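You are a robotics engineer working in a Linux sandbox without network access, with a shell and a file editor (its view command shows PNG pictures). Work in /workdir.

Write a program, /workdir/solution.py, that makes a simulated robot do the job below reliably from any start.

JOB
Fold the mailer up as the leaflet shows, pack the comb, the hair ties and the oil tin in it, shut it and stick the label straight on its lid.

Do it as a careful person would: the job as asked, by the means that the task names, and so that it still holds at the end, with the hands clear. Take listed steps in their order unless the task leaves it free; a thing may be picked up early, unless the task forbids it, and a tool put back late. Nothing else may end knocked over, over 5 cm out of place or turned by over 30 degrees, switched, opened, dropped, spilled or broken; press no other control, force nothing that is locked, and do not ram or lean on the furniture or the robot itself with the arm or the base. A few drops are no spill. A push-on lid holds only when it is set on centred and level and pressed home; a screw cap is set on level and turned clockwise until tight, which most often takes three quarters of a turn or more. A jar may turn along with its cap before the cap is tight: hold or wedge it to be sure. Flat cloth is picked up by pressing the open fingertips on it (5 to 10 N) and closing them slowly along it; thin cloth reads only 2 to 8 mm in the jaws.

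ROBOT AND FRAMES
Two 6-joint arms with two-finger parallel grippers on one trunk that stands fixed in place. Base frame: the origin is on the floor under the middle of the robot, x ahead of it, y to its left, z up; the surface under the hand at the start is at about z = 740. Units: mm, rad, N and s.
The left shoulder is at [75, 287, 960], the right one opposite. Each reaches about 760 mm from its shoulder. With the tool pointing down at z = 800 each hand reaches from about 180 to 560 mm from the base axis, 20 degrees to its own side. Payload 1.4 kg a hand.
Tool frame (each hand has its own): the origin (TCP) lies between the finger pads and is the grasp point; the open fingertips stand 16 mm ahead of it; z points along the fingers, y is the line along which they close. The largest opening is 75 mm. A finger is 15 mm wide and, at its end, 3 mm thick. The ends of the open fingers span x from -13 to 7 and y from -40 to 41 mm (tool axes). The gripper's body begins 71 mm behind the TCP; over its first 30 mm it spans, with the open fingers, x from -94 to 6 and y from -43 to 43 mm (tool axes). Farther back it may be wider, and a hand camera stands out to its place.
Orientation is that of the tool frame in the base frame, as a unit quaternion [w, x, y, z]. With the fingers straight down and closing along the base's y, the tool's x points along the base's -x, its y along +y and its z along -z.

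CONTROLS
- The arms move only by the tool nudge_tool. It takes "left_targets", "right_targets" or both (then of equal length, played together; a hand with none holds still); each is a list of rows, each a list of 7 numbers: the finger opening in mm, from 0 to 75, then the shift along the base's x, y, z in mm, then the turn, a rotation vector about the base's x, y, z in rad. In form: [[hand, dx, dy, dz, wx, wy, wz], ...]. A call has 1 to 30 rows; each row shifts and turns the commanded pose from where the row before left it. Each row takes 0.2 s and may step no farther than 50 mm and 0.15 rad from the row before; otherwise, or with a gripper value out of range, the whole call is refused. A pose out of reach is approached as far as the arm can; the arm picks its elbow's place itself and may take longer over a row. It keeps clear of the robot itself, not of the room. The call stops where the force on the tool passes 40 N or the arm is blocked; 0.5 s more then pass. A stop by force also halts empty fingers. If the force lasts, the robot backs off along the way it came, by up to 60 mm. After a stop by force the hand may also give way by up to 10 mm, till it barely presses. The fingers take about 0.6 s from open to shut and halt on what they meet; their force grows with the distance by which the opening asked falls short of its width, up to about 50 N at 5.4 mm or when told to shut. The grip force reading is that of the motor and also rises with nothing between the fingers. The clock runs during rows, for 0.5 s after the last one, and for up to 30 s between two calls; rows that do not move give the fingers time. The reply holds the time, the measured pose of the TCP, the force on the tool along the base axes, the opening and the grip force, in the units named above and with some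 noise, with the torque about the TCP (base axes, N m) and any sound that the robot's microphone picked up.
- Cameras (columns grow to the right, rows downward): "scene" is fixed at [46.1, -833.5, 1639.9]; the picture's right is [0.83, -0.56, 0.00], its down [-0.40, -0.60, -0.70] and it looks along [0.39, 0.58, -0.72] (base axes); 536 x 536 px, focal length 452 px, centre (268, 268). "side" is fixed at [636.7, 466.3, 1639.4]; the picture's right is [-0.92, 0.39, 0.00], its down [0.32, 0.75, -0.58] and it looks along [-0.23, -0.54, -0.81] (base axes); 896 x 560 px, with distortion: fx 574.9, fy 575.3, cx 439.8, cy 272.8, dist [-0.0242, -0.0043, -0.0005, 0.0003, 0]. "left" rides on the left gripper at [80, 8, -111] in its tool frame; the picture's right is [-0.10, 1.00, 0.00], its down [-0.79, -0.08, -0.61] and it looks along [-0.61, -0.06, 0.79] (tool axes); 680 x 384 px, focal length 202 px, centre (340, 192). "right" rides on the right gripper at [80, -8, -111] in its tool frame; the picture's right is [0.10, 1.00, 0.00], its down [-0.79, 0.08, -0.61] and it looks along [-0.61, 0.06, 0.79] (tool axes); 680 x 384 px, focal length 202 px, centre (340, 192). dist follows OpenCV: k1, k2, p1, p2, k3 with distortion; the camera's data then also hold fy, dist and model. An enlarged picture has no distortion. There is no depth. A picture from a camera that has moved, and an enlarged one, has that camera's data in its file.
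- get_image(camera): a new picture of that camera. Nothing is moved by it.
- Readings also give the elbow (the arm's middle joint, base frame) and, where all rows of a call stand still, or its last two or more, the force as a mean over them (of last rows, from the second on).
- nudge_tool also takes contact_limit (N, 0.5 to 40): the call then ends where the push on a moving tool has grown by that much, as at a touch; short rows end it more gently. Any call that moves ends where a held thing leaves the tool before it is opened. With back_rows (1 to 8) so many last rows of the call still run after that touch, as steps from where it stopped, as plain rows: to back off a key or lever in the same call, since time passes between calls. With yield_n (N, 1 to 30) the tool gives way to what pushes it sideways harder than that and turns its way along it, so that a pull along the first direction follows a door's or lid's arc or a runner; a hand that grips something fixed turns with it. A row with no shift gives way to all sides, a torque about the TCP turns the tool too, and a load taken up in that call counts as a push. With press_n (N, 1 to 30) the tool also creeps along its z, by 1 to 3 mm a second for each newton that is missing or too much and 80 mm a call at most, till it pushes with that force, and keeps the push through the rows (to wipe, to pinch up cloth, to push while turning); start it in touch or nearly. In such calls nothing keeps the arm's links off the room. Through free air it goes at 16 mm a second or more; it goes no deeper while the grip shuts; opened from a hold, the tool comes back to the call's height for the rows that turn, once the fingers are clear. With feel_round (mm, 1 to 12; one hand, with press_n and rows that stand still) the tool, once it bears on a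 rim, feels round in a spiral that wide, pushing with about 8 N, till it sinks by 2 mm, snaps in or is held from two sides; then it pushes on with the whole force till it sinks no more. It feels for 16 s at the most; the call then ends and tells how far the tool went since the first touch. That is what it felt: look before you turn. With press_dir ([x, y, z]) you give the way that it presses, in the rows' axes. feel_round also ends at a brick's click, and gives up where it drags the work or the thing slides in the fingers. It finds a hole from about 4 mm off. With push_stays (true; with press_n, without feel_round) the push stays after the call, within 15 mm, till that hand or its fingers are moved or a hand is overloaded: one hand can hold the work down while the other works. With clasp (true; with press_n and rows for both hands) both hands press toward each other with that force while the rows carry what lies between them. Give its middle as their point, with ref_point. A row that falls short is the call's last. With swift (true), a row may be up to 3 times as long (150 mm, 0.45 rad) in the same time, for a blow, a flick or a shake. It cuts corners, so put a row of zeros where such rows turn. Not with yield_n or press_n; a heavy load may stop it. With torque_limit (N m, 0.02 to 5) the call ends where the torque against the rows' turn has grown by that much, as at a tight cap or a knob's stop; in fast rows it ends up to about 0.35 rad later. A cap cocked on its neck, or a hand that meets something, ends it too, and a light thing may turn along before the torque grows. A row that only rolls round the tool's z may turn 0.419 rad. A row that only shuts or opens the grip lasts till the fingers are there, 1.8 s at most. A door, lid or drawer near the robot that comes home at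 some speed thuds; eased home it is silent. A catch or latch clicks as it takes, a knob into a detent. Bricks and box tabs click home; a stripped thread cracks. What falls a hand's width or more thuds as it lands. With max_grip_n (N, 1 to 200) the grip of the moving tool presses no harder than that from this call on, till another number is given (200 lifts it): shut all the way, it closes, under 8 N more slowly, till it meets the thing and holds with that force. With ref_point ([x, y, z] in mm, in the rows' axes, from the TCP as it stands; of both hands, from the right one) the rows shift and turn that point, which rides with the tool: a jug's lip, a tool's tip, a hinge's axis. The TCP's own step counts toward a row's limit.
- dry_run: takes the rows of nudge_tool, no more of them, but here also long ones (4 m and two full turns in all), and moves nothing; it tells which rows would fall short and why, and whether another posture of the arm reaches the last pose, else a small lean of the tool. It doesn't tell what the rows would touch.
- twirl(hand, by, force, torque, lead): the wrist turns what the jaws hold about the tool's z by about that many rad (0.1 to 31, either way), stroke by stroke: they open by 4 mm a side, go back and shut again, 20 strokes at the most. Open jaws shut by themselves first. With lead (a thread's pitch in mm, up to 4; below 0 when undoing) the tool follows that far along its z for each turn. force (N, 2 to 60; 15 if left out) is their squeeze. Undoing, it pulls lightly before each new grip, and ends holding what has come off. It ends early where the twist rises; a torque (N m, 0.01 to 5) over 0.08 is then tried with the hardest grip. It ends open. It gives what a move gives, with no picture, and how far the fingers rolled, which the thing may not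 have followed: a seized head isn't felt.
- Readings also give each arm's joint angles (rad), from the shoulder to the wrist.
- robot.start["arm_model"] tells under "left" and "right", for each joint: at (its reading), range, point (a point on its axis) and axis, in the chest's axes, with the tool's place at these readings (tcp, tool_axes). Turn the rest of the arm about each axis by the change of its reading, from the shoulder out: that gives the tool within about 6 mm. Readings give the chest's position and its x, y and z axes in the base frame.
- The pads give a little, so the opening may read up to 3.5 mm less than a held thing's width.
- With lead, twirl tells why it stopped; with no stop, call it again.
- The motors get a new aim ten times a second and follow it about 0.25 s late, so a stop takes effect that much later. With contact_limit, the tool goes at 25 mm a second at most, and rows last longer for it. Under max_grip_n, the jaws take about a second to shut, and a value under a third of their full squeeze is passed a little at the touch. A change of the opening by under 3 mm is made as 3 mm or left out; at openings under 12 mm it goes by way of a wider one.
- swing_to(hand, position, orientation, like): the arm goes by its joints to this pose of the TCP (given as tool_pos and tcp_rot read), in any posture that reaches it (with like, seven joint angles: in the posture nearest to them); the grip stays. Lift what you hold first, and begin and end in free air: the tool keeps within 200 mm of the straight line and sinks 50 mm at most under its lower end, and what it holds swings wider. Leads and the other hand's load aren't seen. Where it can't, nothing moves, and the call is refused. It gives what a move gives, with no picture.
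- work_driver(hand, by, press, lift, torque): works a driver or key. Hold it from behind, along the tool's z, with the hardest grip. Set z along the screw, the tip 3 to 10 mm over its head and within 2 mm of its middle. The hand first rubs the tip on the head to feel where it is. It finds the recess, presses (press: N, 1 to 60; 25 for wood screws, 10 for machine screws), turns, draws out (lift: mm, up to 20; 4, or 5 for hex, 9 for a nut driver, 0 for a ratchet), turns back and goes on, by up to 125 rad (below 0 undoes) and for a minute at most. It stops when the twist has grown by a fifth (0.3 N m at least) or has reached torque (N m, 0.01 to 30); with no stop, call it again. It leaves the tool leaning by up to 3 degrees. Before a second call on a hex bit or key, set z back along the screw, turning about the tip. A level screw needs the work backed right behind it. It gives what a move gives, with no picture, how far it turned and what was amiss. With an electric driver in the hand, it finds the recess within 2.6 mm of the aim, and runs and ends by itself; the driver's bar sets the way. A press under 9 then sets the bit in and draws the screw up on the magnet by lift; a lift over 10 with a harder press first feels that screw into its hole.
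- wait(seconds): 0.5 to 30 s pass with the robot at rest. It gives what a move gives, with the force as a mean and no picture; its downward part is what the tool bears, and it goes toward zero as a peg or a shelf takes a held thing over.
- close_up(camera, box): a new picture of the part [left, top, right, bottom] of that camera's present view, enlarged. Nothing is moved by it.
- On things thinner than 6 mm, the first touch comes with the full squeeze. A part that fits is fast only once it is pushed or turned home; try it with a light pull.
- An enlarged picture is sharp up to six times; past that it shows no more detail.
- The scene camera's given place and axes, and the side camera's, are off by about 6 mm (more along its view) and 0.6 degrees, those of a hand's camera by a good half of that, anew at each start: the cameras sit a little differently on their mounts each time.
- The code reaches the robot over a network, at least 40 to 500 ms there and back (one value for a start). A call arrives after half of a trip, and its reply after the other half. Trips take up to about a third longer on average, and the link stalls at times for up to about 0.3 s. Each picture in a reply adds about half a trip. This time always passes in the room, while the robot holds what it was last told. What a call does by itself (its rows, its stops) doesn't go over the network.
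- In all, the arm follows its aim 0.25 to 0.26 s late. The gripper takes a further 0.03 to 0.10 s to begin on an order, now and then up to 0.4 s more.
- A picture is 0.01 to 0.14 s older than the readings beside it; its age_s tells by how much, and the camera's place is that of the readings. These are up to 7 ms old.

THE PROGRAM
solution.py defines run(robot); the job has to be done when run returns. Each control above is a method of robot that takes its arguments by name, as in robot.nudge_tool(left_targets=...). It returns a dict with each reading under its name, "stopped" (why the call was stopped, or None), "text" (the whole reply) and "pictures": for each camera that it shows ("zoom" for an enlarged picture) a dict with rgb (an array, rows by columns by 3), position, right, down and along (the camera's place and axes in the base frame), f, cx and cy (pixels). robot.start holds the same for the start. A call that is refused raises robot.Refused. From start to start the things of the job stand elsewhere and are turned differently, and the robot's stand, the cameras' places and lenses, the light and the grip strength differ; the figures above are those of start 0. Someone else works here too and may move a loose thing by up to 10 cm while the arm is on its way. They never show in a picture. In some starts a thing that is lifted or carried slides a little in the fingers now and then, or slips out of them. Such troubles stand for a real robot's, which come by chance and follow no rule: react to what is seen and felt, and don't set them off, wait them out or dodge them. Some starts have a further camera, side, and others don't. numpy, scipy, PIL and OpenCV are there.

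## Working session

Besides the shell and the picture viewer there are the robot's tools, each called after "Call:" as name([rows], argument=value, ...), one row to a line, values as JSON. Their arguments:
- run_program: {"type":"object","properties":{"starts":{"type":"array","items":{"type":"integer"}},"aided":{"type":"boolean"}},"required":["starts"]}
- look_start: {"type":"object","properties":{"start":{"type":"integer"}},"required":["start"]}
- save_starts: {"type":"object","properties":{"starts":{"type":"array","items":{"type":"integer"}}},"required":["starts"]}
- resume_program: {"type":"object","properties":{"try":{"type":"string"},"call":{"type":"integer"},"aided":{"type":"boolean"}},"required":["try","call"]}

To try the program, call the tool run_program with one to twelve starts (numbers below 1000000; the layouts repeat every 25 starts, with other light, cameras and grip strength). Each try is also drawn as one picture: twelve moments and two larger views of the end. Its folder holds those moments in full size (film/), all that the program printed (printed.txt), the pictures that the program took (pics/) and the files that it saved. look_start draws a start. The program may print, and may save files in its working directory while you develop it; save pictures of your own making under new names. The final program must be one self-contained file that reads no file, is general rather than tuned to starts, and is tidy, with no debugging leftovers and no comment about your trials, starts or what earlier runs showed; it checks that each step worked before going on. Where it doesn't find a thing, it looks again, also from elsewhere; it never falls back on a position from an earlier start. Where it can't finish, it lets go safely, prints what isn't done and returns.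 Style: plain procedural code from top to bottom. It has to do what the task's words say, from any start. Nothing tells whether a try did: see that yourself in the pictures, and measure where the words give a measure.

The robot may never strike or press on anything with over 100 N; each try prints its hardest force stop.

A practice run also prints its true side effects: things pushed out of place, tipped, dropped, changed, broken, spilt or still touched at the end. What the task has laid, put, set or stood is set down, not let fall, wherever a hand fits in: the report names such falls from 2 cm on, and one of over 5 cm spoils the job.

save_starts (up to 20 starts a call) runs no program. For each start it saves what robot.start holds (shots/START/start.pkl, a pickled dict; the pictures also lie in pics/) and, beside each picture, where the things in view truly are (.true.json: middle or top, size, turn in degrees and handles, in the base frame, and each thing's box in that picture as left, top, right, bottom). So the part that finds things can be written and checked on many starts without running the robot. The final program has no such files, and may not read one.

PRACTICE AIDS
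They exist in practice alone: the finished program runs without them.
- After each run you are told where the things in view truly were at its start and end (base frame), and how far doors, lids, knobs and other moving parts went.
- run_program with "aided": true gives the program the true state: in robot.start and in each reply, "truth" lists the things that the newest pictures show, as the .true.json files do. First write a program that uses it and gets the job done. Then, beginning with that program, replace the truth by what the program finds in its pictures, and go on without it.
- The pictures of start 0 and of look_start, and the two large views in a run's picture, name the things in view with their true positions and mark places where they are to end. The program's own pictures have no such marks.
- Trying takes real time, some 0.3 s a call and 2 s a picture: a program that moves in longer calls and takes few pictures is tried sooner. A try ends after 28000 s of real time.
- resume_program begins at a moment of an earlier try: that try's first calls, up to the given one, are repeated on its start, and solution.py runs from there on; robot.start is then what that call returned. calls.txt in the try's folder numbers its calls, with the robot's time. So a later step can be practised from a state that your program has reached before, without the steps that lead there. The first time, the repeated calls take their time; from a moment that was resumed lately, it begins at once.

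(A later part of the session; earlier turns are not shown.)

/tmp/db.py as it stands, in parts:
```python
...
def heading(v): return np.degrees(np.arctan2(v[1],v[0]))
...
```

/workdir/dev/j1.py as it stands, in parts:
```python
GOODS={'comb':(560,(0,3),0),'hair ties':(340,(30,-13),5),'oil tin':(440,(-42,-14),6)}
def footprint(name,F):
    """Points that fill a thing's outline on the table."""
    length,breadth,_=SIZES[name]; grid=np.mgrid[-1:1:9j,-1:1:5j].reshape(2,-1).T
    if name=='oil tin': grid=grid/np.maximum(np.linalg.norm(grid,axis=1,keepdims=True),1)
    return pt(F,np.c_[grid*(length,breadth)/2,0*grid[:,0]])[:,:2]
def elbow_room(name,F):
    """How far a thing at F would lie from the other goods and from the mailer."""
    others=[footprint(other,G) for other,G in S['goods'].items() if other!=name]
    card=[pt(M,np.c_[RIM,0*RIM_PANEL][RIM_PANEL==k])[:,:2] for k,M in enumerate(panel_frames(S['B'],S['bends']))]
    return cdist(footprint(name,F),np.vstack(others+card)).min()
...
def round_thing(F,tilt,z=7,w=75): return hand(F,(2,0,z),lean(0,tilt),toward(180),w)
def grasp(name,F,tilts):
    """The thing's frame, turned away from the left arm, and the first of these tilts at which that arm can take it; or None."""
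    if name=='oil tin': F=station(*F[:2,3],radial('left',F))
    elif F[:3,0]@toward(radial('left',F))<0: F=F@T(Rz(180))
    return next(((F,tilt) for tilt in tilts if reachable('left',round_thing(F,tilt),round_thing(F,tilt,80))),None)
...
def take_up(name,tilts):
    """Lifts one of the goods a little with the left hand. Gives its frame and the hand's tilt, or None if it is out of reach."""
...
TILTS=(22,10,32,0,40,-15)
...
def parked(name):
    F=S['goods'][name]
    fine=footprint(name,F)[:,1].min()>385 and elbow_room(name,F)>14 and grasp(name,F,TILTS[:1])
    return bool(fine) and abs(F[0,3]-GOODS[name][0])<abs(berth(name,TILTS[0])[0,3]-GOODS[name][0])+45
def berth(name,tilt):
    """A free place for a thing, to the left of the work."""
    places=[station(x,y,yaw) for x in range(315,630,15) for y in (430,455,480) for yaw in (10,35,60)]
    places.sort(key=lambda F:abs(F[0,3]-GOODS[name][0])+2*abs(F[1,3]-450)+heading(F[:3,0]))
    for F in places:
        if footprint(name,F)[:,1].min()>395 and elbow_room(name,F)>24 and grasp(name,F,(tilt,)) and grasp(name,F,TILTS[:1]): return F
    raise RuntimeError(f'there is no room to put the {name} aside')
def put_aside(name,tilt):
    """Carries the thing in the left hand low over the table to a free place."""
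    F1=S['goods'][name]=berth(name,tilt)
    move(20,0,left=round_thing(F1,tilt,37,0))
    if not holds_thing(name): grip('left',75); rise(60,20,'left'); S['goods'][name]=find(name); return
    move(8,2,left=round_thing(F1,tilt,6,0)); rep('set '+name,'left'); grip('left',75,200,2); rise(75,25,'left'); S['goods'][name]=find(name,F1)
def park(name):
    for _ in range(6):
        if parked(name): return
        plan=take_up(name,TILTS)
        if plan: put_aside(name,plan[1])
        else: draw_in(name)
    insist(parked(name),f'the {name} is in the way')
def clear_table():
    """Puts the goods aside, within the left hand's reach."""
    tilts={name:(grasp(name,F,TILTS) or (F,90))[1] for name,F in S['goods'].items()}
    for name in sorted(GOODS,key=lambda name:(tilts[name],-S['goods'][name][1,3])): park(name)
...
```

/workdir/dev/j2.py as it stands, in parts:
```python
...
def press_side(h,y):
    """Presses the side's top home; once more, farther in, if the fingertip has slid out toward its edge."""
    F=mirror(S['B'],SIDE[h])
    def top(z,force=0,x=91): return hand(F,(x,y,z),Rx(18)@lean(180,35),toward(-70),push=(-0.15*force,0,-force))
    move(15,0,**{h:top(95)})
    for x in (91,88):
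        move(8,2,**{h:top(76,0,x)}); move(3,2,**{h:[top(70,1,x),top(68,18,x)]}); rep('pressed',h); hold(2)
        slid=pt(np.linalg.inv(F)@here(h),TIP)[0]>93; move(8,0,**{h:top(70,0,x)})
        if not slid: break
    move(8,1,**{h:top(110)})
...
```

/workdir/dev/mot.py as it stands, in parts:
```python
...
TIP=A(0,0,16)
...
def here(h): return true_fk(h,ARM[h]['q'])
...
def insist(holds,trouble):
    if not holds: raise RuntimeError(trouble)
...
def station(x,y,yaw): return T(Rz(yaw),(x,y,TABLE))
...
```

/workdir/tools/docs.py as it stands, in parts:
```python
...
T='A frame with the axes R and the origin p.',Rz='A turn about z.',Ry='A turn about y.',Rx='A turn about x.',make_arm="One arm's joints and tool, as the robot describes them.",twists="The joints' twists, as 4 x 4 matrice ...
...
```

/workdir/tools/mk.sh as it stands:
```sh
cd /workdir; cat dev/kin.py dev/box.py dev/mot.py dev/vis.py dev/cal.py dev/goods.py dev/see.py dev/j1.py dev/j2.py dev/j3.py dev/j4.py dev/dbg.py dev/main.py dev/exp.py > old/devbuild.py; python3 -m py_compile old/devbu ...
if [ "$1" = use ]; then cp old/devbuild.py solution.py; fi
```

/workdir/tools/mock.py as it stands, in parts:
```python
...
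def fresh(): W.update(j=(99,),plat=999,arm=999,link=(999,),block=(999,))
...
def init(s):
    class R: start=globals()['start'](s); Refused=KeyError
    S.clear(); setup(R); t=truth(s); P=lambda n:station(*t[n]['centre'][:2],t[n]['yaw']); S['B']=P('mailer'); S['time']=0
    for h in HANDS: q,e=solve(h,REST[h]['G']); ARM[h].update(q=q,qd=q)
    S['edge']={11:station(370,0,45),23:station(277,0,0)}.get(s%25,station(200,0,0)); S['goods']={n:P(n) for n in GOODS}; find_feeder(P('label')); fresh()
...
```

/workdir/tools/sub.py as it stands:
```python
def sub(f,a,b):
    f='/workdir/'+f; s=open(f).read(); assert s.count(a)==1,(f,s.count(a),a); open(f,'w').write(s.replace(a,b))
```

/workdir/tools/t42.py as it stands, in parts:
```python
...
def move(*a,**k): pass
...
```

```bash
cd /workdir && cat dev/mot.py
```

```text
HANDS=('left','right')
SIDE={'left':-1,'right':1}
OTHER={'left':'right','right':'left'}
TABLE=740.
TIP=A(0,0,16)
BIAS=np.radians([0.1,-0.1,-0.25,0.05,0.08,0.08])
PLAY=np.radians([0.14,0.07,0.05,0.05,0.12,0.05])
STIFF=A(80,80,80,10,10,10)*1000
ARM={}; S={}
def band(a,q):
    """Joint friction, as the angle by which each joint trails its command."""
    M,P,X=fk(a,q,True)
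    mass=[(1,(P[1]+P[2])/2,1.5),(2,(P[2]+P[3])/2,1.0),(3,(P[3]+P[4])/2,0.45),(4,P[5],0.4),(5,(M@[-35,0,-100,1])[:3],0.7)]
    load=A([abs(sum(m*(X[j,1]*(p-P[j])[0]-X[j,0]*(p-P[j])[1]) for k,p,m in mass if k>=j)) for j in range(6)])*0.00981
    return np.radians(A(0.3,0.3,0.35,0.72,0.55,0.55)+A(0,0.11,0.11,0.22,0.1,0)*load)
def setup(robot):
    first={name:lens(p,cam_T(p)) for name,p in robot.start['pictures'].items()}
    S.update(robot=robot,r=robot.start,clicks=0,B=None,bends={},fast={},blocks=[],edge=WORLD,goods={},lenses=first,fixes={},slack={},laid=False)
    for h in HANDS:
        a=ARM[h]=make_arm(robot.start,h); G=pose(robot.start,h)
        a.update(cmd=G,q=a['at'].copy(),qd=a['at'].copy(),lead=np.zeros(6),extra=np.zeros(6),w=75.,sent=75.,push=np.zeros(3),pivot=TIP,lost=False,cal=np.zeros(18),load=[])
        a['cam']=np.linalg.inv(G)@cam_T(robot.start['pictures'][h])
def true_fk(h,q,cal=None):
    a=ARM[h]; c=a['cal'] if cal is None else cal; R=rot(np.radians(c[9:12])); o=a['pt'][0]
    return T(R,o-R@o+c[6:9])@fk(a,q+np.radians(c[:6]))
def true_ik(h,G,q):
    a=ARM[h]; c=a['cal']; R=rot(np.radians(c[9:12])); o=a['pt'][0]; dq=np.radians(c[:6])
    q,e=ik(a,np.linalg.inv(T(R,o-R@o+c[6:9]))@G,q+dq,dq)
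    return q-dq,e
def mount(h,cal=None):
    c=ARM[h]['cal'] if cal is None else cal
    return ARM[h]['cam']@T(rot(np.radians(c[15:18])),c[12:15])
def here(h): return true_fk(h,ARM[h]['q'])
def aim(h): return true_fk(h,ARM[h]['qd'])
def pt(M,p): return np.asarray(p,float)@M[:3,:3].T+M[:3,3]
def mix(Ma,Mb,t,pivot=TIP):
    R=rot(rvec(Mb[:3,:3]@Ma[:3,:3].T)*t)@Ma[:3,:3]
    return T(R,pt(Ma,pivot)*(1-t)+pt(Mb,pivot)*t-R@pivot)
def gap(Ma,Mb): return np.linalg.norm(Ma[:3,3]-Mb[:3,3]),np.linalg.norm(rvec(Mb[:3,:3]@Ma[:3,:3].T))
def take(r):
    S['r']=r
    for h in HANDS: ARM[h]['q']=A(r[h+'_joint angles'])[J]
    S['clicks']+=sum(line.count('click') for line in r['text'].splitlines() if line.startswith('heard'))
    note(r)
def hold(seconds): take(S['robot'].wait(seconds=seconds))
def width(h): return S['r'][h+'_width']
def insist(holds,trouble):
    if not holds: raise RuntimeError(trouble)
def state(h): a=ARM[h]; return a['qd'],a['w'],a['push'],a['pivot']
def rows_to(states):
    """Rows that take the hands to these states (joints, opening, push, its point), allowing for friction and load."""
    steps={}
    for h,(q,w,push,pivot) in states.items():
        a=ARM[h]; b=band(a,q)
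        a['extra']*=np.exp(-np.abs(q-a['qd'])/0.03)
        a.update(lead=np.clip(a['lead']+8*(q-a['qd'])/b,-1,1),qd=q,push=push,pivot=pivot)
        if abs(w-a['sent'])>=3 or w==a['w']: a['sent']=w
        M,P,X=fk(a,q,True); give=np.cross(X,pt(M,pivot)-P)@push/STIFF
        G=fk(a,np.clip(q+a['lead']*b+BIAS+a['extra']+give,a['lo']+0.012,a['hi']-0.012))
        steps[h]=np.r_[G[:3,3]-a['cmd'][:3,3],rvec(G[:3,:3]@a['cmd'][:3,:3].T)]; a.update(cmd=G,w=w)
    k=int(max(max(np.linalg.norm(s[:3])/49,np.linalg.norm(s[3:])/0.147) for s in steps.values()))+1
    return [{h:[float(ARM[h]['sent']),*map(float,s/k)] for h,s in steps.items()}]*k
def regain(tracks,steps):
    """After a call has been broken off, finds where the hands have got to. Gives the nearest of these steps of their tracks."""
    hold(0.5)
    for h in tracks:
        a=ARM[h]; a.update(cmd=pose(S['r'],h),qd=a['q'].copy(),lead=np.zeros(6),extra=np.zeros(6),lost=True); resync(h)
    return min(steps,key=lambda i:sum(np.abs(t[min(i,len(t)-1)][0]-ARM[h]['q']).max() for h,t in tracks.items()))
def play(tracks,rest=2,**limits):
    """Plays the hands' tracks of states. After a jolt or a fault has stopped them, it takes them up again, twice at most."""
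    count=max(map(len,tracks.values()))+rest; i=jolts=0; rows=[]
    while i<count or rows:
        while i<count and len(rows)<30:
            rows+=[(i,row) for row in rows_to({h:t[min(i,len(t)-1)] for h,t in tracks.items()})]; i+=1
        sent,rows=rows[:30],rows[30:]
        try: r=S['robot'].nudge_tool(**{h+'_targets':[row[h] for _,row in sent] for h in tracks},**limits)
        except Exception as fault:
            jolts+=1; i,rows=regain(tracks,[i for i,_ in sent]),[]; insist(jolts<3,fault)
            continue
        take(r)
        short=re.search(r'out of reach[^\n]*?row (\d+)',r['text'])
        if not r['stopped'] and not short: continue
        found=short or re.search(r'row (\d+)',r['stopped']); k=min(int(found[1]),len(sent)) if found else len(sent)
        idle={h:[state(h)] for h in HANDS if h not in tracks}
        for h in HANDS if r['stopped'] else tracks:
            a=ARM[h]; G=pose(r,h)
            if not r['stopped']:
                G=a['cmd'].copy(); a['lost']=True
                for _,row in reversed(sent[k:]+rows): G=T(rot(row[h][4:]).T@G[:3,:3],G[:3,3]-row[h][1:4])
            a.update(cmd=G,qd=a['q'].copy(),lead=np.zeros(6),extra=np.zeros(6),push=np.zeros(3))
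        jolts+=1
        if jolts>2 or 'contact_limit' in limits: return False
        i=sent[k-1][0]; rows=[]
        if r['stopped']: tracks={**tracks,**idle}
        else: i=min(i+1,count-1)
        for t in (0.25,0.5,0.75) if r['stopped'] else ():
            now={h:v[min(i,len(v)-1)] for h,v in tracks.items()}
            rows+=[(i,row) for row in rows_to({h:(ARM[h]['q']+(q-ARM[h]['q'])*t,w,push*t,pivot) for h,(q,w,push,pivot) in now.items()})]
    return True
def way(G,w=None,push=(0,0,0),pivot=TIP):
    """A waypoint: tool pose, opening, force to bear with, and the tool point that travels straight."""
    return dict(G=G,w=w,push=A(push),pivot=A(pivot))
def move(speed=30,rest=2,limits={},**paths):
    """Moves the hands through their waypoints, at so many mm a row."""
    paths={h:[way(aim(h),ARM[h]['w'],ARM[h]['push'])]+(p if isinstance(p,list) else [p]) for h,p in paths.items()}
    tracks={h:[] for h in paths}; count=max(map(len,paths.values()))
    for p in paths.values(): p+=[p[-1]]*(count-len(p))
    for i in range(count-1):
        n=1
        for p in paths.values():
            a,b=p[i],p[i+1]; b=p[i+1]=dict(b,w=a['w'] if b['w'] is None else b['w'])
            far=np.linalg.norm(pt(a['G'],b['pivot'])-pt(b['G'],b['pivot']))
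            n=max(n,int(np.ceil(max(far/speed,gap(a['G'],b['G'])[1]/min(0.12,speed*0.008),np.linalg.norm(a['push']-b['push'])/4))))
        for h,p in paths.items():
            a,b=p[i],p[i+1]
            for t in np.arange(1,n+1)/n:
                q,e=true_ik(h,mix(a['G'],b['G'],t,b['pivot']),tracks[h][-1][0] if tracks[h] else ARM[h]['qd'])
                tracks[h].append((q,a['w']+(b['w']-a['w'])*t,a['push']+(b['push']-a['push'])*t,b['pivot']))
            if e>2: say('IK short',h,e,b['G'][:3,3],np.degrees(q)) #dbg
            insist(e<20,f'the {h} hand cannot reach its work')
    return play(tracks,rest,**limits)
def solve(h,G):
    """Joint angles for a pose, elbow up, and what is left of the miss."""
    best=None
    for seed in [ARM[h]['qd']]+[A(0.7,0.7,1.3,0.8,1.57,roll) for roll in (0.7,-1.5,1.9)]:
        q,e=true_ik(h,G,seed)
        if best is None or e<best[1]: best=q,e
        if e<1: break
    return best
def resync(h):
    """After a row has fallen short, puts the commanded pose back where it is reckoned to be."""
    a=ARM[h]
    if not a['lost']: return
    G=fk(a,a['q']); x,y,z,w=Rot.from_matrix(G[:3,:3]).as_quat()
    try: take(S['robot'].swing_to(hand=h,position=G[:3,3].tolist(),orientation=[w,x,y,z],like=list(S['r'][h+'_joint angles'])))
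    except S['robot'].Refused: return
    a.update(cmd=G,qd=a['q'].copy(),lead=np.zeros(6),extra=np.zeros(6),lost=False)
def spheres(h,Q,w):
    """Balls (middle, radius) that cover hand and arm, for each row of joint angles."""
    M,P,X=fk(ARM[h],Q+np.radians(ARM[h]['cal'][:6]),True)
    parts=[(x,s*y,z,r) for s in (1,-1) for x,y,z,r in ((0,w/2,13,5),(-6,w/2+2,-2,11),(-16,w/2+4,-24,21),(-20,20,-66,28),(-68,20,-66,28))]
    parts=A(parts+[(-44,0,z,32) for z in (-105,-135,-165)]+[(20,0,-115,8),(50,0,-115,8),(82,-8*SIDE[h],-116,22)]+ARM[h]['load'])
    C=np.einsum('nij,kj->kni',M[:,:3,:3],parts[:,:3])+M[:,:3,3]
    motor=X[4]*np.sign(((P[4]-C[12])*X[4]).sum(-1,keepdims=True))
    links=[C[12]+motor*45,C[12]+motor*62]+[P[2]+(P[3]-P[2])*k for k in np.linspace(0,1,7)]
    return np.concatenate([C,A(links)]).transpose(1,0,2),np.r_[parts[:,3],[34]*len(links)]
def arm_balls():
    """Balls (x, y, z, radius) that roughly fill both arms as they stand."""
    balls=[]
    for h in HANDS:
        q=ARM[h]['q']; middles,radii=spheres(h,q[None],ARM[h]['w']); P=fk(ARM[h],q,True)[1]
        balls+=[*np.c_[middles[0],radii*0.9],*((*p,34) for p in np.linspace(P[1],P[2],8))]
    return balls
PLATFORM=np.eye(4),(-500,-900,0),(157,900,845)
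def distance(C,blocks):
    """How far points are from these blocks (frame, low corner, high corner)."""
    local=[((C-M[:3,3])@M[:3,:3],lo,hi) for M,lo,hi in blocks]
    return np.min([np.linalg.norm(L-np.clip(L,lo,hi),axis=-1) for L,lo,hi in local],0)
def room(h,Q,w):
    """How far the arm stays from the robot, the table, each panel and each block, for each row of joint angles."""
    C,r=spheres(h,Q,w); o=OTHER[h]; D,s=spheres(o,ARM[o]['q'][None],ARM[o]['w'])
    card=[] if S['B'] is None else [(M,(*p[3].min(0),0),(*p[3].max(0),3)) for M,p in zip(panel_frames(S['B'],S['bends']),PANELS.values())]
    apart=[distance(C,[PLATFORM])-18,(np.linalg.norm(C[:,:,None]-D[0],axis=-1)-s).min(-1)-10,C[...,2]-TABLE-15]
    return (A(apart+[distance(C,[block]) for block in card+S['blocks']])-r).min(2).T
def reachable(h,*waypoints,spare=12):
    """Whether the arm gets to these waypoints with its joints off their stops, clear of the platform and the feeder."""
    a=ARM[h]
    for wp in waypoints:
        outward=unit((wp['G'][:3,3]-a['pt'][0])*(1,1,0)); q,e=solve(h,wp['G'])
        if e>1 or np.minimum(q-a['lo'],a['hi']-q).min()<0.07 or true_ik(h,T(None,outward*spare)@wp['G'],q)[1]>1: return False
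        C,r=spheres(h,q[None],wp['w'] or 0)
        if (np.minimum(distance(C,[PLATFORM])-18,distance(C,[PLATFORM]+S['blocks']))-r)[0,10:].min()<10: return False
    return True
def joint_line(points):
    steps=[int(np.ceil((np.abs(b-a)/A(.08,.08,.1,.13,.13,.14)).max()))+1 for a,b in zip(points,points[1:])]
    return np.vstack([np.linspace(a,b,n+1)[1:] for a,b,n in zip(points,points[1:],steps)])
def route(h,q1,w):
    """Joint angles that lead to q1 round all that stands in the way."""
    a=ARM[h]; q0=a['qd']; ends=room(h,A([q0,q1]),w); luck=np.random.default_rng(0)
    def rated(via):
        Q=joint_line([q0,*via,q1]); gone=np.cumsum(np.abs(np.diff(np.vstack([q0,Q]),axis=0))@A(1,1,1,.6,.6,.3))[:,None]
        wanted=np.minimum(np.minimum(ends[0]+45*gone,ends[1]+45*(gone[-1]-gone))-3,30)
        tight=np.maximum(wanted-room(h,Q,w),0).max()
        return dict(via=via,tight=tight,cost=tight+3*gone.max())
    def cheaper(*plans): return min(plans,key=lambda plan:plan['cost'])
    def improved(via):
        plan=rated(A(via))
        for i in range(700 if plan['tight'] else 0):
            change=luck.normal(size=(2,6))*luck.choice([.04,.12,.3])*(luck.random((2,6))<.5)
            plan=cheaper(plan,rated(np.clip(plan['via']+change,a['lo']+.12,a['hi']-.12)))
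            if i>300 and plan['tight']<1: break
        return plan
    best=improved(np.linspace(q0,q1,4)[1:3])
    if best['tight']>6:
        say('route first',h,best['tight'],ends.min(1)) #dbg
        rest=solve(h,REST[h]['G'])[0]; high=[true_ik(h,T(None,(0,0,150))@true_fk(h,q),q)[0] for q in (q0,q1)]
        best=cheaper(best,*(improved(via) for via in (high,[high[0],rest],[rest,high[1]])))
    if best['tight']>3: say('route',h,best['tight'],ends.min(1),[f.name for f in traceback.extract_stack()][-4:-2]) #dbg
    insist(best['tight']<28,f'the {h} hand has no free way')
    return joint_line([q0,*best['via'],q1])
def swing(rest=1,**goals):
    """Takes each hand in turn to a waypoint in free air."""
    for h,goal in goals.items():
        resync(h); q,e=solve(h,goal['G']); a=ARM[h]; w=a['w'] if goal['w'] is None else goal['w']
        if e>2: say('IK short',h,e,goal['G'][:3,3],np.degrees(q)) #dbg
        insist(e<20,f'the {h} hand cannot reach its work')
        if np.abs(q-a['q']).max()<0.03 and abs(w-a['w'])<3: continue
        play({h:[(q,w,np.zeros(3),TIP) for q in route(h,q,max(w,a['w']))]},rest)
        a['lost']|=bool(gap(here(h),aim(h))[0]>8)
        if a['lost']:
            say('RESYNC',gap(here(h),aim(h))[0]) #dbg
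            resync(h); move(**{h:goal})
def grip(h,w,force=200,rest=4):
    a=ARM[h]; play({h:[(a['qd'],w,a['push'],a['pivot'])]},rest,max_grip_n=force)
    return width(h)
def trim(*hands,tol=1.5,tries=4):
    """Works off what friction has left between the hands and their aims."""
    for _ in range(tries):
        off=[h for h in hands if gap(here(h),aim(h))[0]>tol]
        if not off: return
        for h in off:
            a=ARM[h]; e=a['qd']-a['q']; big=np.abs(e)>np.radians([0.08,0.1,0.1,0.2,0.25,0.4])
            slip=np.sign(e)*band(a,a['qd']); extra=np.where(e*a['lead']>0,a['extra']+0.8*e+0.05*slip,-0.35*slip)
            a.update(extra=np.where(big,extra,a['extra']),lead=np.where(big,np.sign(e),a['lead']))
        play({h:[state(h)] for h in off},2)
def tool(z,x):
    z=unit(z); x=unit(A(x)-z*(z@A(x))); return A([x,np.cross(z,x),z]).T
def lean(azimuth,tilt):
    """The direction that points to this azimuth, so many degrees off straight down."""
    a,t=np.radians([azimuth,tilt]); return A(np.cos(a)*np.sin(t),np.sin(a)*np.sin(t),-np.cos(t))
def toward(azimuth): return lean(azimuth,90)
def hand(F,p,z,x,w=0,finger=None,push=(0,0,0)):
    """A waypoint in frame F, which may be mirrored: fingertips at p, pointing along z, camera toward x.
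    With finger, the fingertip that lies toward that direction goes to p."""
    R=tool(F[:3,:3]@A(z),F[:3,:3]@A(x)); pivot=TIP
    if finger is not None: pivot=A(0,np.sign(R[:,1]@F[:3,:3]@A(finger))*w/2,16)
    return way(T(R,pt(F,p)-R@pivot),w,F[:3,:3]@A(push),pivot)
def shifted(wp,by,**changes): return dict(wp,G=T(None,by)@wp['G'],**{'push':np.zeros(3),**changes})
def rise(by,speed,*hands): move(speed,0,**{h:way(T(None,(0,0,by))@aim(h)) for h in hands})
def lift_off(*hands,by=70): rise(4,8,*hands); rise(by,20,*hands)
WORLD=T(None,(0,0,TABLE))
def mirror(B,s): return B@np.diag([s,1,1,1.])
def station(x,y,yaw): return T(Rz(yaw),(x,y,TABLE))
def between(B0,B1,t): return mix(B0,B1,np.clip(t,0,1),np.zeros(3))
def offset(F0,F1):
    """How far apart two frames on the table are, in mm and degrees."""
    return np.linalg.norm(F1[:2,3]-F0[:2,3]),abs(heading(F0[:3,:3].T@F1[:3,0]))
REST={'left':way(T(Rz(-20)@DOWN,(300,330,960))),'right':way(T(Rz(20)@DOWN,(280,-300,960)))}
def withdraw(*hands): swing(**{h:REST[h] for h in hands})
```

```bash
cd /workdir && grep -a -h -o "pressed [lr] \[[^]]*\] e \[[^]]*\].*" runs/08[0-9]*/out.txt runs/09[0-3]*/out.txt | sed 's/ F \[[^]]*\] w [0-9.]*//; s/ B \[[^]]*\]//; s/[lr][bf]e=[-0-9]* //g; s/  */ /g' | awk '{print}' | cut -c1-130 | tail -70
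```

```text
pressed r [ 95 -25 63] e [ 4 -5 -5] o [-3 -1 1] fw=88 riw=86 row=90 rwt=94
pressed l [-91 -25 62] e [ 0 -5 -6] o [ 4 -3 0] fw=88 liw=86 low=90 lwt=95 riw=87 row=90 rwt=92
pressed r [ 95 -25 62] e [ 4 -5 -6] o [-6 -3 -2] fw=88 riw=88 row=90 rwt=92
pressed l [-95 -28 65] e [-4 -8 -3] o [ 8 -4 -6] fw=89 liw=92 low=90 lwt=88 riw=88 row=90 rwt=91
pressed r [ 95 -25 64] e [ 4 -5 -4] o [-5 3 -4] fw=87 riw=91 row=90 rwt=89
pressed l [-93 -26 67] e [-2 -6 -1] o [ 3 -2 -1] fw=89 liw=107 low=90 lwt=70 riw=91 row=90 rwt=89
pressed l [-92 3 63] e [-1 -2 -5] o [ 3 -3 -1] fw=89 liw=107 low=90 lwt=70 riw=91 row=90 rwt=89
pressed l [-95 -33 66] e [-4 -5 -2] o [ 3 -3 -1] fw=89 liw=107 low=90 lwt=70 riw=91 row=90 rwt=89
pressed l [-92 -26 63] e [-1 -6 -5] o [ 3 -3 -1] fw=89 liw=86 low=90 lwt=95 riw=91 row=90 rwt=89
pressed r [ 96 -22 65] e [ 5 -2 -3] o [-1 0 2] fw=88 riw=86 row=90 rwt=94
pressed l [-92 -25 64] e [-1 -5 -4] o [ 6 -5 -3] fw=90 liw=86 low=90 lwt=95 riw=87 row=90 rwt=93
pressed r [ 96 -25 62] e [ 5 -5 -6] o [-4 5 0] fw=87 riw=86 row=90 rwt=94
pressed l [-107 -30 61] e [-16 -10 -7] o [ 9 -12 -14] fw=91 liw=98 low=90 lwt=81 riw=87 row=90 rwt=92
pressed r [ 93 -26 64] e [ 2 -6 -4] o [-2 -2 -1] fw=88 riw=86 row=90 rwt=94
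pressed l [-93 -29 64] e [-2 -9 -4] o [ 3 -4 -3] fw=89 liw=88 low=90 lwt=92 riw=87 row=90 rwt=93
pressed r [ 92 -25 61] e [ 1 -5 -7] o [-4 2 0] fw=88 riw=86 row=90 rwt=95
pressed l [-89 -24 64] e [ 2 -4 -4] o [ 11 -8 -11] fw=91 liw=109 low=90 lwt=70 riw=86 row=90 rwt=93
pressed l [-90 9 66] e [ 1 4 -2] o [ 11 -7 -11] fw=91 liw=109 low=90 lwt=70 riw=86 row=90 rwt=93
pressed l [-94 -29 67] e [-3 -1 -1] o [ 11 -6 -11] fw=91 liw=109 low=90 lwt=69 riw=86 row=90 rwt=93
pressed l [-94 -28 65] e [-3 -8 -3] o [ 12 -6 -10] fw=91 liw=91 low=90 lwt=89 riw=86 row=90 rwt=93
pressed r [ 94 -23 61] e [ 3 -3 -7] o [-2 3 1] fw=88 riw=86 row=90 rwt=95
pressed l [-96 -27 64] e [-5 -7 -4] o [ 9 -9 -13] fw=91 liw=86 low=90 lwt=95 riw=86 row=90 rwt=93
pressed r [ 95 -23 64] e [ 4 -3 -4] o [-2 2 1] fw=88 riw=88 row=90 rwt=92
pressed l [-91 -23 65] e [ 0 -3 -3] o [ 4 -3 -3] fw=89 liw=86 low=90 lwt=94 riw=88 row=90 rwt=91
pressed r [ 95 -27 63] e [ 4 -7 -5] o [-3 0 -1] fw=87 riw=99 row=90 rwt=81
pressed l [-95 -25 65] e [-4 -5 -3] o [ 4 -4 -2] fw=89 liw=98 low=90 lwt=81 riw=98 row=90 rwt=81
pressed r [ 94 -27 64] e [ 3 -7 -4] o [-1 1 0] fw=88 riw=94 row=90 rwt=85
pressed l [-99 -30 64] e [ -8 -10 -4] o [ 2 -3 -3] fw=89 liw=98 low=90 lwt=81 riw=94 row=90 rwt=86
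pressed r [ 95 -23 64] e [ 4 -3 -4] o [-4 -1 0] fw=88 riw=86 row=90 rwt=94
pressed l [-94 -26 65] e [-3 -6 -3] o [ 5 -4 -5] fw=89 liw=94 low=90 lwt=86 riw=87 row=90 rwt=92
pressed r [ 95 -24 64] e [ 4 -4 -4] o [-1 3 1] fw=88 riw=94 row=90 rwt=85
pressed l [-91 -23 63] e [ 0 -3 -5] o [2 0 1] fw=88 liw=86 low=90 lwt=95 riw=94 row=90 rwt=85
pressed r [ 92 -25 60] e [ 1 -5 -8] o [-3 3 1] fw=88 riw=86 row=90 rwt=94
pressed l [-94 -22 67] e [-3 -2 -1] o [ 2 -3 -2] fw=89 liw=86 low=90 lwt=94 riw=86 row=90 rwt=93
pressed r [ 96 -27 63] e [ 5 -7 -5] o [-3 -1 -2] fw=89 riw=90 row=90 rwt=89
pressed l [-93 -27 63] e [-2 -7 -5] o [ 8 -5 -5] fw=90 liw=86 low=90 lwt=94 riw=90 row=90 rwt=90
pressed r [ 95 -23 65] e [ 4 -3 -3] o [-3 0 -2] fw=88 riw=96 row=90 rwt=83
pressed l [-95 -21 65] e [-4 -1 -3] o [ 6 -3 -4] fw=89 liw=86 low=90 lwt=94 riw=96 row=90 rwt=83
pressed r [ 95 -25 62] e [ 4 -5 -6] o [-1 -2 0] fw=89 riw=99 row=90 rwt=80
pressed l [-103 -35 61] e [-12 -15 -7] o [ 4 -6 -3] fw=89 liw=98 low=90 lwt=82 riw=99 row=90 rwt=80
pressed r [ 93 -26 61] e [ 2 -6 -7] o [-4 0 0] fw=88 riw=86 row=90 rwt=94
pressed l [-93 -24 65] e [-2 -4 -3] o [ 3 -3 -4] fw=88 liw=86 low=90 lwt=94 riw=87 row=90 rwt=93
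pressed r [ 94 -24 61] e [ 3 -4 -7] o [-4 3 0] fw=88 riw=86 row=90 rwt=95
pressed l [-94 -25 66] e [-3 -5 -2] o [ 6 -4 -4] fw=89 liw=86 low=90 lwt=94 riw=86 row=90 rwt=94
pressed r [ 96 -25 63] e [ 5 -5 -5] o [-5 1 -1] fw=88 riw=90 row=90 rwt=90
pressed l [-92 -24 67] e [-1 -4 -1] o [ 1 -3 -4] fw=89 liw=86 low=90 lwt=94 riw=90 row=90 rwt=90
pressed r [ 95 -23 64] e [ 4 -3 -4] o [-4 3 -2] fw=88 riw=86 row=90 rwt=94
pressed l [-96 -22 66] e [-5 -2 -2] o [ 2 -2 -3] fw=89 liw=97 low=90 lwt=82 riw=87 row=90 rwt=93
pressed r [ 95 -27 64] e [ 4 -7 -4] o [ 0 0 -1] fw=88 riw=94 row=90 rwt=86
pressed l [-97 -30 64] e [ -6 -10 -4] o [ 3 -6 -1] fw=89 liw=98 low=90 lwt=82 riw=93 row=90 rwt=86
pressed r [ 93 -26 62] e [ 2 -6 -6] o [-5 -2 -3] fw=88 riw=89 row=90 rwt=91
pressed l [-96 -28 65] e [-5 -8 -3] o [ 2 -3 0] fw=89 liw=98 low=90 lwt=81 riw=89 row=90 rwt=90
pressed r [ 92 -24 60] e [ 1 -4 -8] o [-4 -2 -4] fw=89 riw=86 row=90 rwt=95
pressed l [-93 -28 63] e [-2 -8 -5] o [ 7 -5 -5] fw=89 liw=86 low=90 lwt=94 riw=86 row=90 rwt=94
pressed r [ 96 -25 64] e [ 5 -5 -4] o [-4 -2 -5] fw=89 riw=98 row=90 rwt=81
pressed l [-91 -22 61] e [ 0 -2 -7] o [ 4 -4 -2] fw=88 liw=86 low=90 lwt=95 riw=98 row=90 rwt=81
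pressed r [ 94 -26 62] e [ 3 -6 -6] o [0 0 0] fw=88 riw=90 row=90 rwt=90
pressed l [-93 -26 65] e [-2 -6 -3] o [ 2 -4 -2] fw=89 liw=97 low=90 lwt=83 riw=90 row=90 rwt=90
pressed r [ 96 -25 63] e [ 5 -5 -5] o [-6 -2 -1] fw=88 riw=99 row=90 rwt=80
pressed l [-97 -26 64] e [-6 -6 -4] o [ 2 0 -1] fw=88 liw=99 low=90 lwt=80 riw=98 row=90 rwt=81
pressed r [ 97 -25 63] e [ 6 -5 -5] o [-1 -5 0] fw=88 riw=98 row=90 rwt=81
pressed l [-92 -29 65] e [-1 -9 -3] o [ 4 0 -1] fw=88 liw=88 low=90 lwt=92 riw=98 row=90 rwt=81
pressed r [ 93 -24 64] e [ 2 -4 -4] o [-6 0 -1] fw=88 riw=86 row=90 rwt=94
pressed l [-96 -23 65] e [-5 -3 -3] o [ 1 -1 -1] fw=88 liw=95 low=90 lwt=84 riw=87 row=90 rwt=93
pressed r [ 93 -22 63] e [ 2 -2 -5] o [-3 0 0] fw=88 riw=86 row=90 rwt=95
pressed l [-93 -25 64] e [-2 -5 -4] o [ 2 -2 -2] fw=89 liw=90 low=90 lwt=90 riw=86 row=90 rwt=93
pressed r [ 92 -22 63] e [ 1 -2 -5] o [-4 3 1] fw=88 riw=86 row=90 rwt=94
pressed l [-94 -22 65] e [-3 -2 -3] o [ 1 -3 -3] fw=89 liw=86 low=90 lwt=94 riw=87 row=90 rwt=93
pressed r [ 96 -28 61] e [ 5 -8 -7] o [-2 -1 -2] fw=88 riw=97 row=90 rwt=83
pressed l [-155 -83 2] e [-64 -63 -66] o [ 3 -4 -2] fw=90 liw=96 low=90 lwt=83 riw=96 row=90 rwt=83
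```

```bash
cd /workdir && grep -n "def rep" -A8 dev/dbg.py; cat dev/box.py | head -40
```

```text
20:def rep(tag,h):
21-    I=np.linalg.inv(S['B']); p=TIP; f=lambda v:v.round().astype(int)
22-    say(tag,h[0],f(pt(I@here(h),p)),'e',f(pt(I@here(h),p)-pt(I@aim(h),p)),'F',f(I[:3,:3]@A(S['r'][h+'_ft_force'])),'w',width(h),'o',f(pt(I@here(OTHER[h]),p)-pt(I@aim(OTHER[h]),p)),'B',dB(S['B'],tpose('mailer')) if TRUTH else '',angles())
23-def key(n):
24-    w=n.split()[1:]; s={'left':-1,'right':1}.get(w[0]); n=' '.join(w[1:] if s else w)
25-    n={'front wall':'front','back wall':'back','tuck flap':'flap','outer wall':'outer','inner wall':'inner','wall top':'top','lid wing':'wing'}.get(n,n)
26-    return (n,s) if s else n
27-def nm(k): return k if isinstance(k,str) else k[0].replace(' ear','E')+'-+'[k[1]>0]
28-def saw(fit,spread,wide):
def quad(x0,x1,y0,y1): return A([(x0,y0),(x1,y0),(x1,y1),(x0,y1)])
def symmetric(half): return A(half+[(-x,y) for x,y in half[::-1]])
def net():
    """The blank's panels: the parent, a point on the crease, the way out from it, and the outline."""
    panels={'base':(None,(0,0),(1,0),quad(-98.3,98.3,-59,59)),
     'front':('base',(0,-59),(0,-1),symmetric([(95,-59),(95,-124),(11,-124),(7,-116.5),(2,-114)])),
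     'back':('base',(0,59),(0,1),quad(-95,95,59,124)),
     'lid':('back',(0,124),(0,1),quad(-87.2,87.2,124,238.6)),
     'flap':('lid',(0,238.6),(0,1),symmetric([(83.2,238.6),(83.2,275),(81.5,284),(76,292),(63,297)]))}
    ear=A([(95,62),(146,62),(150.5,67),(150.5,106),(126.5,119.2),(95,122)])
    for s in (1,-1):
        panels['front ear',s]=('front',(95*s,0),(s,0),ear*(s,-1))
        panels['back ear',s]=('back',(95*s,0),(s,0),ear*(s,1))
        panels['outer',s]=('base',(98.3*s,0),(s,0),quad(98.3*s,163.3*s,-60.5,60.5))
        panels['top',s]=(('outer',s),(163.3*s,0),(s,0),quad(163.3*s,170.2*s,-58,58))
        panels['inner',s]=(('top',s),(170.2*s,0),(s,0),A([(170.2,-56.7),(233.3,-53.6),(233.3,-42),(235.4,-41),(235.4,-21),(233.3,-20),(233.3,20),(235.4,21),(235.4,41),(233.3,42),(233.3,53.6),(170.2,56.7)])*(s,1))
        panels['wing',s]=('lid',(87.2*s,0),(s,0),A([(87.2,125.5),(105,130),(118.3,139.7),(133.2,157.6),(143.6,174),(144,212),(87.2,232)])*(s,1))
    return panels
PANELS=net()
NAMES=list(PANELS)
def fold(name,angle):
    """A panel's frame in its parent's, at this bend."""
    _,at,out,_=PANELS[name]; R=rot(A(out[1],-out[0],0)*np.radians(angle)); o=A(*at,1.5)
    return T(R,o-R@o)
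def panel_frame(name,bends):
    parent=PANELS[name][0]
    return np.eye(4) if parent is None else panel_frame(parent,bends)@fold(name,bends.get(name,0))
def panel_frames(B,bends):
    frames={}
    for name,panel in PANELS.items(): frames[name]=frames[panel[0]]@fold(name,bends.get(name,0)) if panel[0] else B
    return A(list(frames.values()))
def hangs_on(name,other): return name is not None and (name==other or hangs_on(PANELS[name][0],other))
def chart():
    """The panel's number at each half millimetre of the flat blank."""
    ids=np.full((1200,1200),-1,'i2')
    for k,(_,_,_,outline) in enumerate(PANELS.values()):
        cv2.fillPoly(ids,[np.round((outline+(300,200))*32).astype('i4')],k,shift=4)
    return ids
CHART=chart()
def panel_at(xy):
```

```bash
cd /workdir; grep -n "edge" dev/see.py dev/goods.py dev/cal.py | cut -c1-240 | head
```

```text
dev/see.py:22:    """How many of the mailer's edge points the arms leave in a camera's view."""
dev/see.py:88:def near_edge(shots):
dev/see.py:89:    """The frame of the table's near edge, with x pointing into the table: a plain straight end of wood between the robot and the blank."""
dev/see.py:112:    S['edge']=near_edge(fixed+[placed(shot) for shot in shots]); before=S['B']; tie_truth(len(views))
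dev/see.py:116:    L=S['label']=find('label',near,('right',)); square=T(S['edge'][:3,:3],L[:3,3])
```

View /workdir/runs/095_start719/film.png

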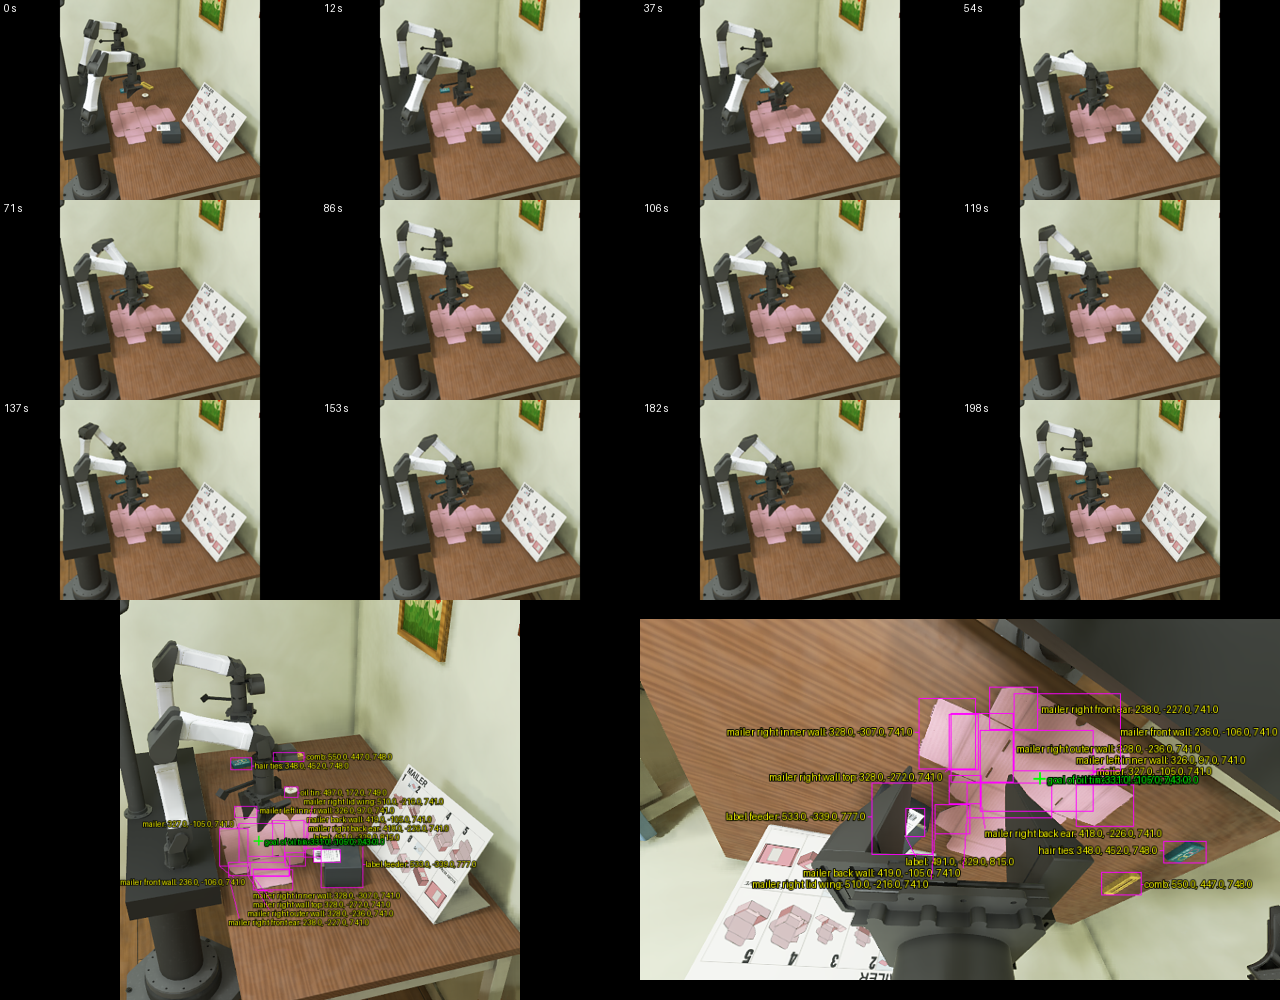

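```bash
cd /workdir && python3 - <<'EOF'
import sys; sys.path.insert(0,'tools')
from sub import sub
sub('dev/j1.py','''    fine=footprint(name,F)[:,1].min()>385 and elbow_room(name,F)>14 and grasp(name,F,TILTS[:1])
    return bool(fine) and abs(F[0,3]-GOODS[name][0])<abs(berth(name,TILTS[0])[0,3]-GOODS[name][0])+45
def berth(name,tilt):
    """A free place for a thing, to the left of the work."""
    places=[station(x,y,yaw) for x in range(315,630,15) for y in (430,455,480) for yaw in (10,35,60)]
    places.sort(key=lambda F:abs(F[0,3]-GOODS[name][0])+2*abs(F[1,3]-450)+heading(F[:3,0]))
    for F in places:
        if footprint(name,F)[:,1].min()>395 and elbow_room(name,F)>24 and grasp(name,F,(tilt,)) and grasp(name,F,TILTS[:1]): return F
    raise RuntimeError(f'there is no room to put the {name} aside')
def put_aside(name,tilt):
    """Carries the thing in the left hand low over the table to a free place."""
    F1=S['goods'][name]=berth(name,tilt)
    move(20,0,left=round_thing(F1,tilt,37,0))
''','''    if footprint(name,F)[:,1].min()<385 or elbow_room(name,F)<14 or not grasp(name,F,TILTS[:1]): return False
    best=berth(name,TILTS[0])
    return best is None or abs(F[0,3]-GOODS[name][0])<abs(best[0,3]-GOODS[name][0])+45
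def berth(name,tilt):
    """A free place for a thing, to the left of the work, roomy if that can be had; or None."""
    for step,apart in ((15,24),(5,20)):
        places=[station(x,y,yaw) for x in range(315,630,step) for y in (430,455,480) for yaw in (10,35,60)]
        places.sort(key=lambda F:abs(F[0,3]-GOODS[name][0])+2*abs(F[1,3]-450)+heading(F[:3,0]))
        for F in places:
            if footprint(name,F)[:,1].min()>395 and elbow_room(name,F)>apart and grasp(name,F,(tilt,)) and grasp(name,F,TILTS[:1]): return F
    return None
def put_aside(name,tilt):
    """Carries the thing in the left hand low over the table to a free place."""
    F1=berth(name,tilt); insist(F1 is not None,f'there is no room to put the {name} aside'); S['goods'][name]=F1
    move(20,0,left=round_thing(F1,tilt,37,0))
''')
sub('dev/j1.py','''def park(name):
    for _ in range(6):
        if parked(name): return
        plan=take_up(name,TILTS)
''','''def make_room(name):
    """Moves the other goods to their own places, for as long as there is none for this thing."""
    for other in GOODS:
        if other!=name and berth(name,TILTS[0]) is None and berth(other,TILTS[0]) is not None:
            plan=take_up(other,TILTS)
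            if plan: put_aside(other,plan[1])
def park(name):
    for _ in range(6):
        if parked(name): return
        make_room(name); plan=take_up(name,TILTS)
''')
sub('dev/j2.py','''    """Presses the side's top home; once more, farther in, if the fingertip has slid out toward its edge."""''','''    """Presses the side's top home; again, farther in, if the fingertip has slid out toward its edge."""''')
sub('dev/j2.py','for x in (91,88):','for x in (91,88,86):')
sub('dev/j2.py','@here(h),TIP)[0]>93;','@here(h),TIP)[0]>92.5;')
EOF
sh tools/mk.sh && cat > /tmp/berth_test.py <<'EOF'
import sys; sys.argv=['x']; __name__='m'
exec(open('/workdir/tools/mock.py').read())
def rep(*a): fresh()
import multiprocessing as mp
def one(k):
    rng=np.random.default_rng(k); init(19 if k<4 else k%25)
    if k==0: S['goods']={'comb':station(541.3,443.9,9),'hair ties':station(343.4,453.6,10),'oil tin':station(492.6,174.5,150)}
    elif k==1: S['goods']={'comb':station(515,450,9),'hair ties':station(385,453.6,10),'oil tin':station(492.6,174.5,150)}
    elif k==2: S['goods']={'comb':station(450,250,9),'hair ties':station(385,453.6,10),'oil tin':station(480,450,150)}
    elif k==3: S['goods']={'comb':station(515,450,9),'hair ties':station(385,253.6,10),'oil tin':station(400,450,150)}
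    else:
        for n in GOODS:
            for _ in range(50):
                F=T(None,(*(rng.random(2)*2-1)*70,0))@S['goods'][n]
                if elbow_room(n,F)>10 and F[1,3]<480: S['goods'][n]=F; break
    global find
    def find(name,near=None,free=()):
        F=near if near is not None else S['goods'][name]
        return T(None,(*rng.normal(size=2)*3.5,0))@F
    t0=time.process_time(); a=[np.round(F[:2,3]) for F in S['goods'].values()]
    try: clear_table(); r='ok'
    except RuntimeError as e: r='FAILED '+str(e)
    return k,r,round(time.process_time()-t0),round(S['time']),a,[np.round(F[:2,3]) for F in S['goods'].values()]
with mp.Pool(4) as p:
    for k,r,c,t,a,b in p.imap(one,range(64)):
        if k<4 or r!='ok' or t>130: print(k,r,c,t,np.ravel(a),np.ravel(b),flush=True)
EOF
nproc; time timeout 500 python3 /tmp/berth_test.py
```

```text
2Traceback (most recent call last):
  File "/tmp/berth_test.py", line 25, in <module>
    for k,r,c,t,a,b in p.imap(one,range(64)):
                       ~~~~~~^^^^^^^^^^^^^^^
    raise value
    put(task)
    ~~~^^^^^^
    self._send_bytes(_ForkingPickler.dumps(obj))
                     ~~~~~~~~~~~~~~~~~~~~~^^^^^
    cls(buf, protocol).dump(obj)
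    ~~~~~~~~~~~~~~~~~~~~~~~^^^^^
_pickle.PicklingError: Can't pickle <function one at 0x7f6af229f6a0>: attribute lookup one on m failed

real	0m1.140s
user	0m0.924s
sys	0m0.189s
```

```bash
cd /workdir && python3 - <<'EOF'
s=open('/tmp/berth_test.py').read()
s=s.replace("with mp.Pool(4) as p:\n    for k,r,c,t,a,b in p.imap(one,range(64)):","if 1:\n    for k,r,c,t,a,b in map(one,range(int(os.environ['A']),44,2)):")
open('/tmp/berth_test.py','w').write(s)
EOF
(A=0 OMP_NUM_THREADS=1 timeout 200 python3 /tmp/berth_test.py > /tmp/b0.txt 2>&1 &  A=1 OMP_NUM_THREADS=1 timeout 200 python3 /tmp/berth_test.py > /tmp/b1.txt 2>&1; wait); cat /tmp/b0.txt /tmp/b1.txt
```

```text
0 ok 1 18 [541. 444. 343. 454. 493. 174.] [541. 444. 343. 454. 432. 455.]
2 ok 0 18 [450. 250. 385. 454. 480. 450.] [599. 446. 385. 454. 480. 450.]
1 ok 2 50 [515. 450. 385. 454. 493. 174.] [556. 450. 343. 457. 435. 457.]
3 ok 0 18 [515. 450. 385. 254. 400. 450.] [515. 450. 316. 453. 400. 450.]
23 FAILED the comb is out of reach 1 17 [816. 354. 481. 350. 731. 212.] [816. 354. 348. 458. 731. 212.]
```

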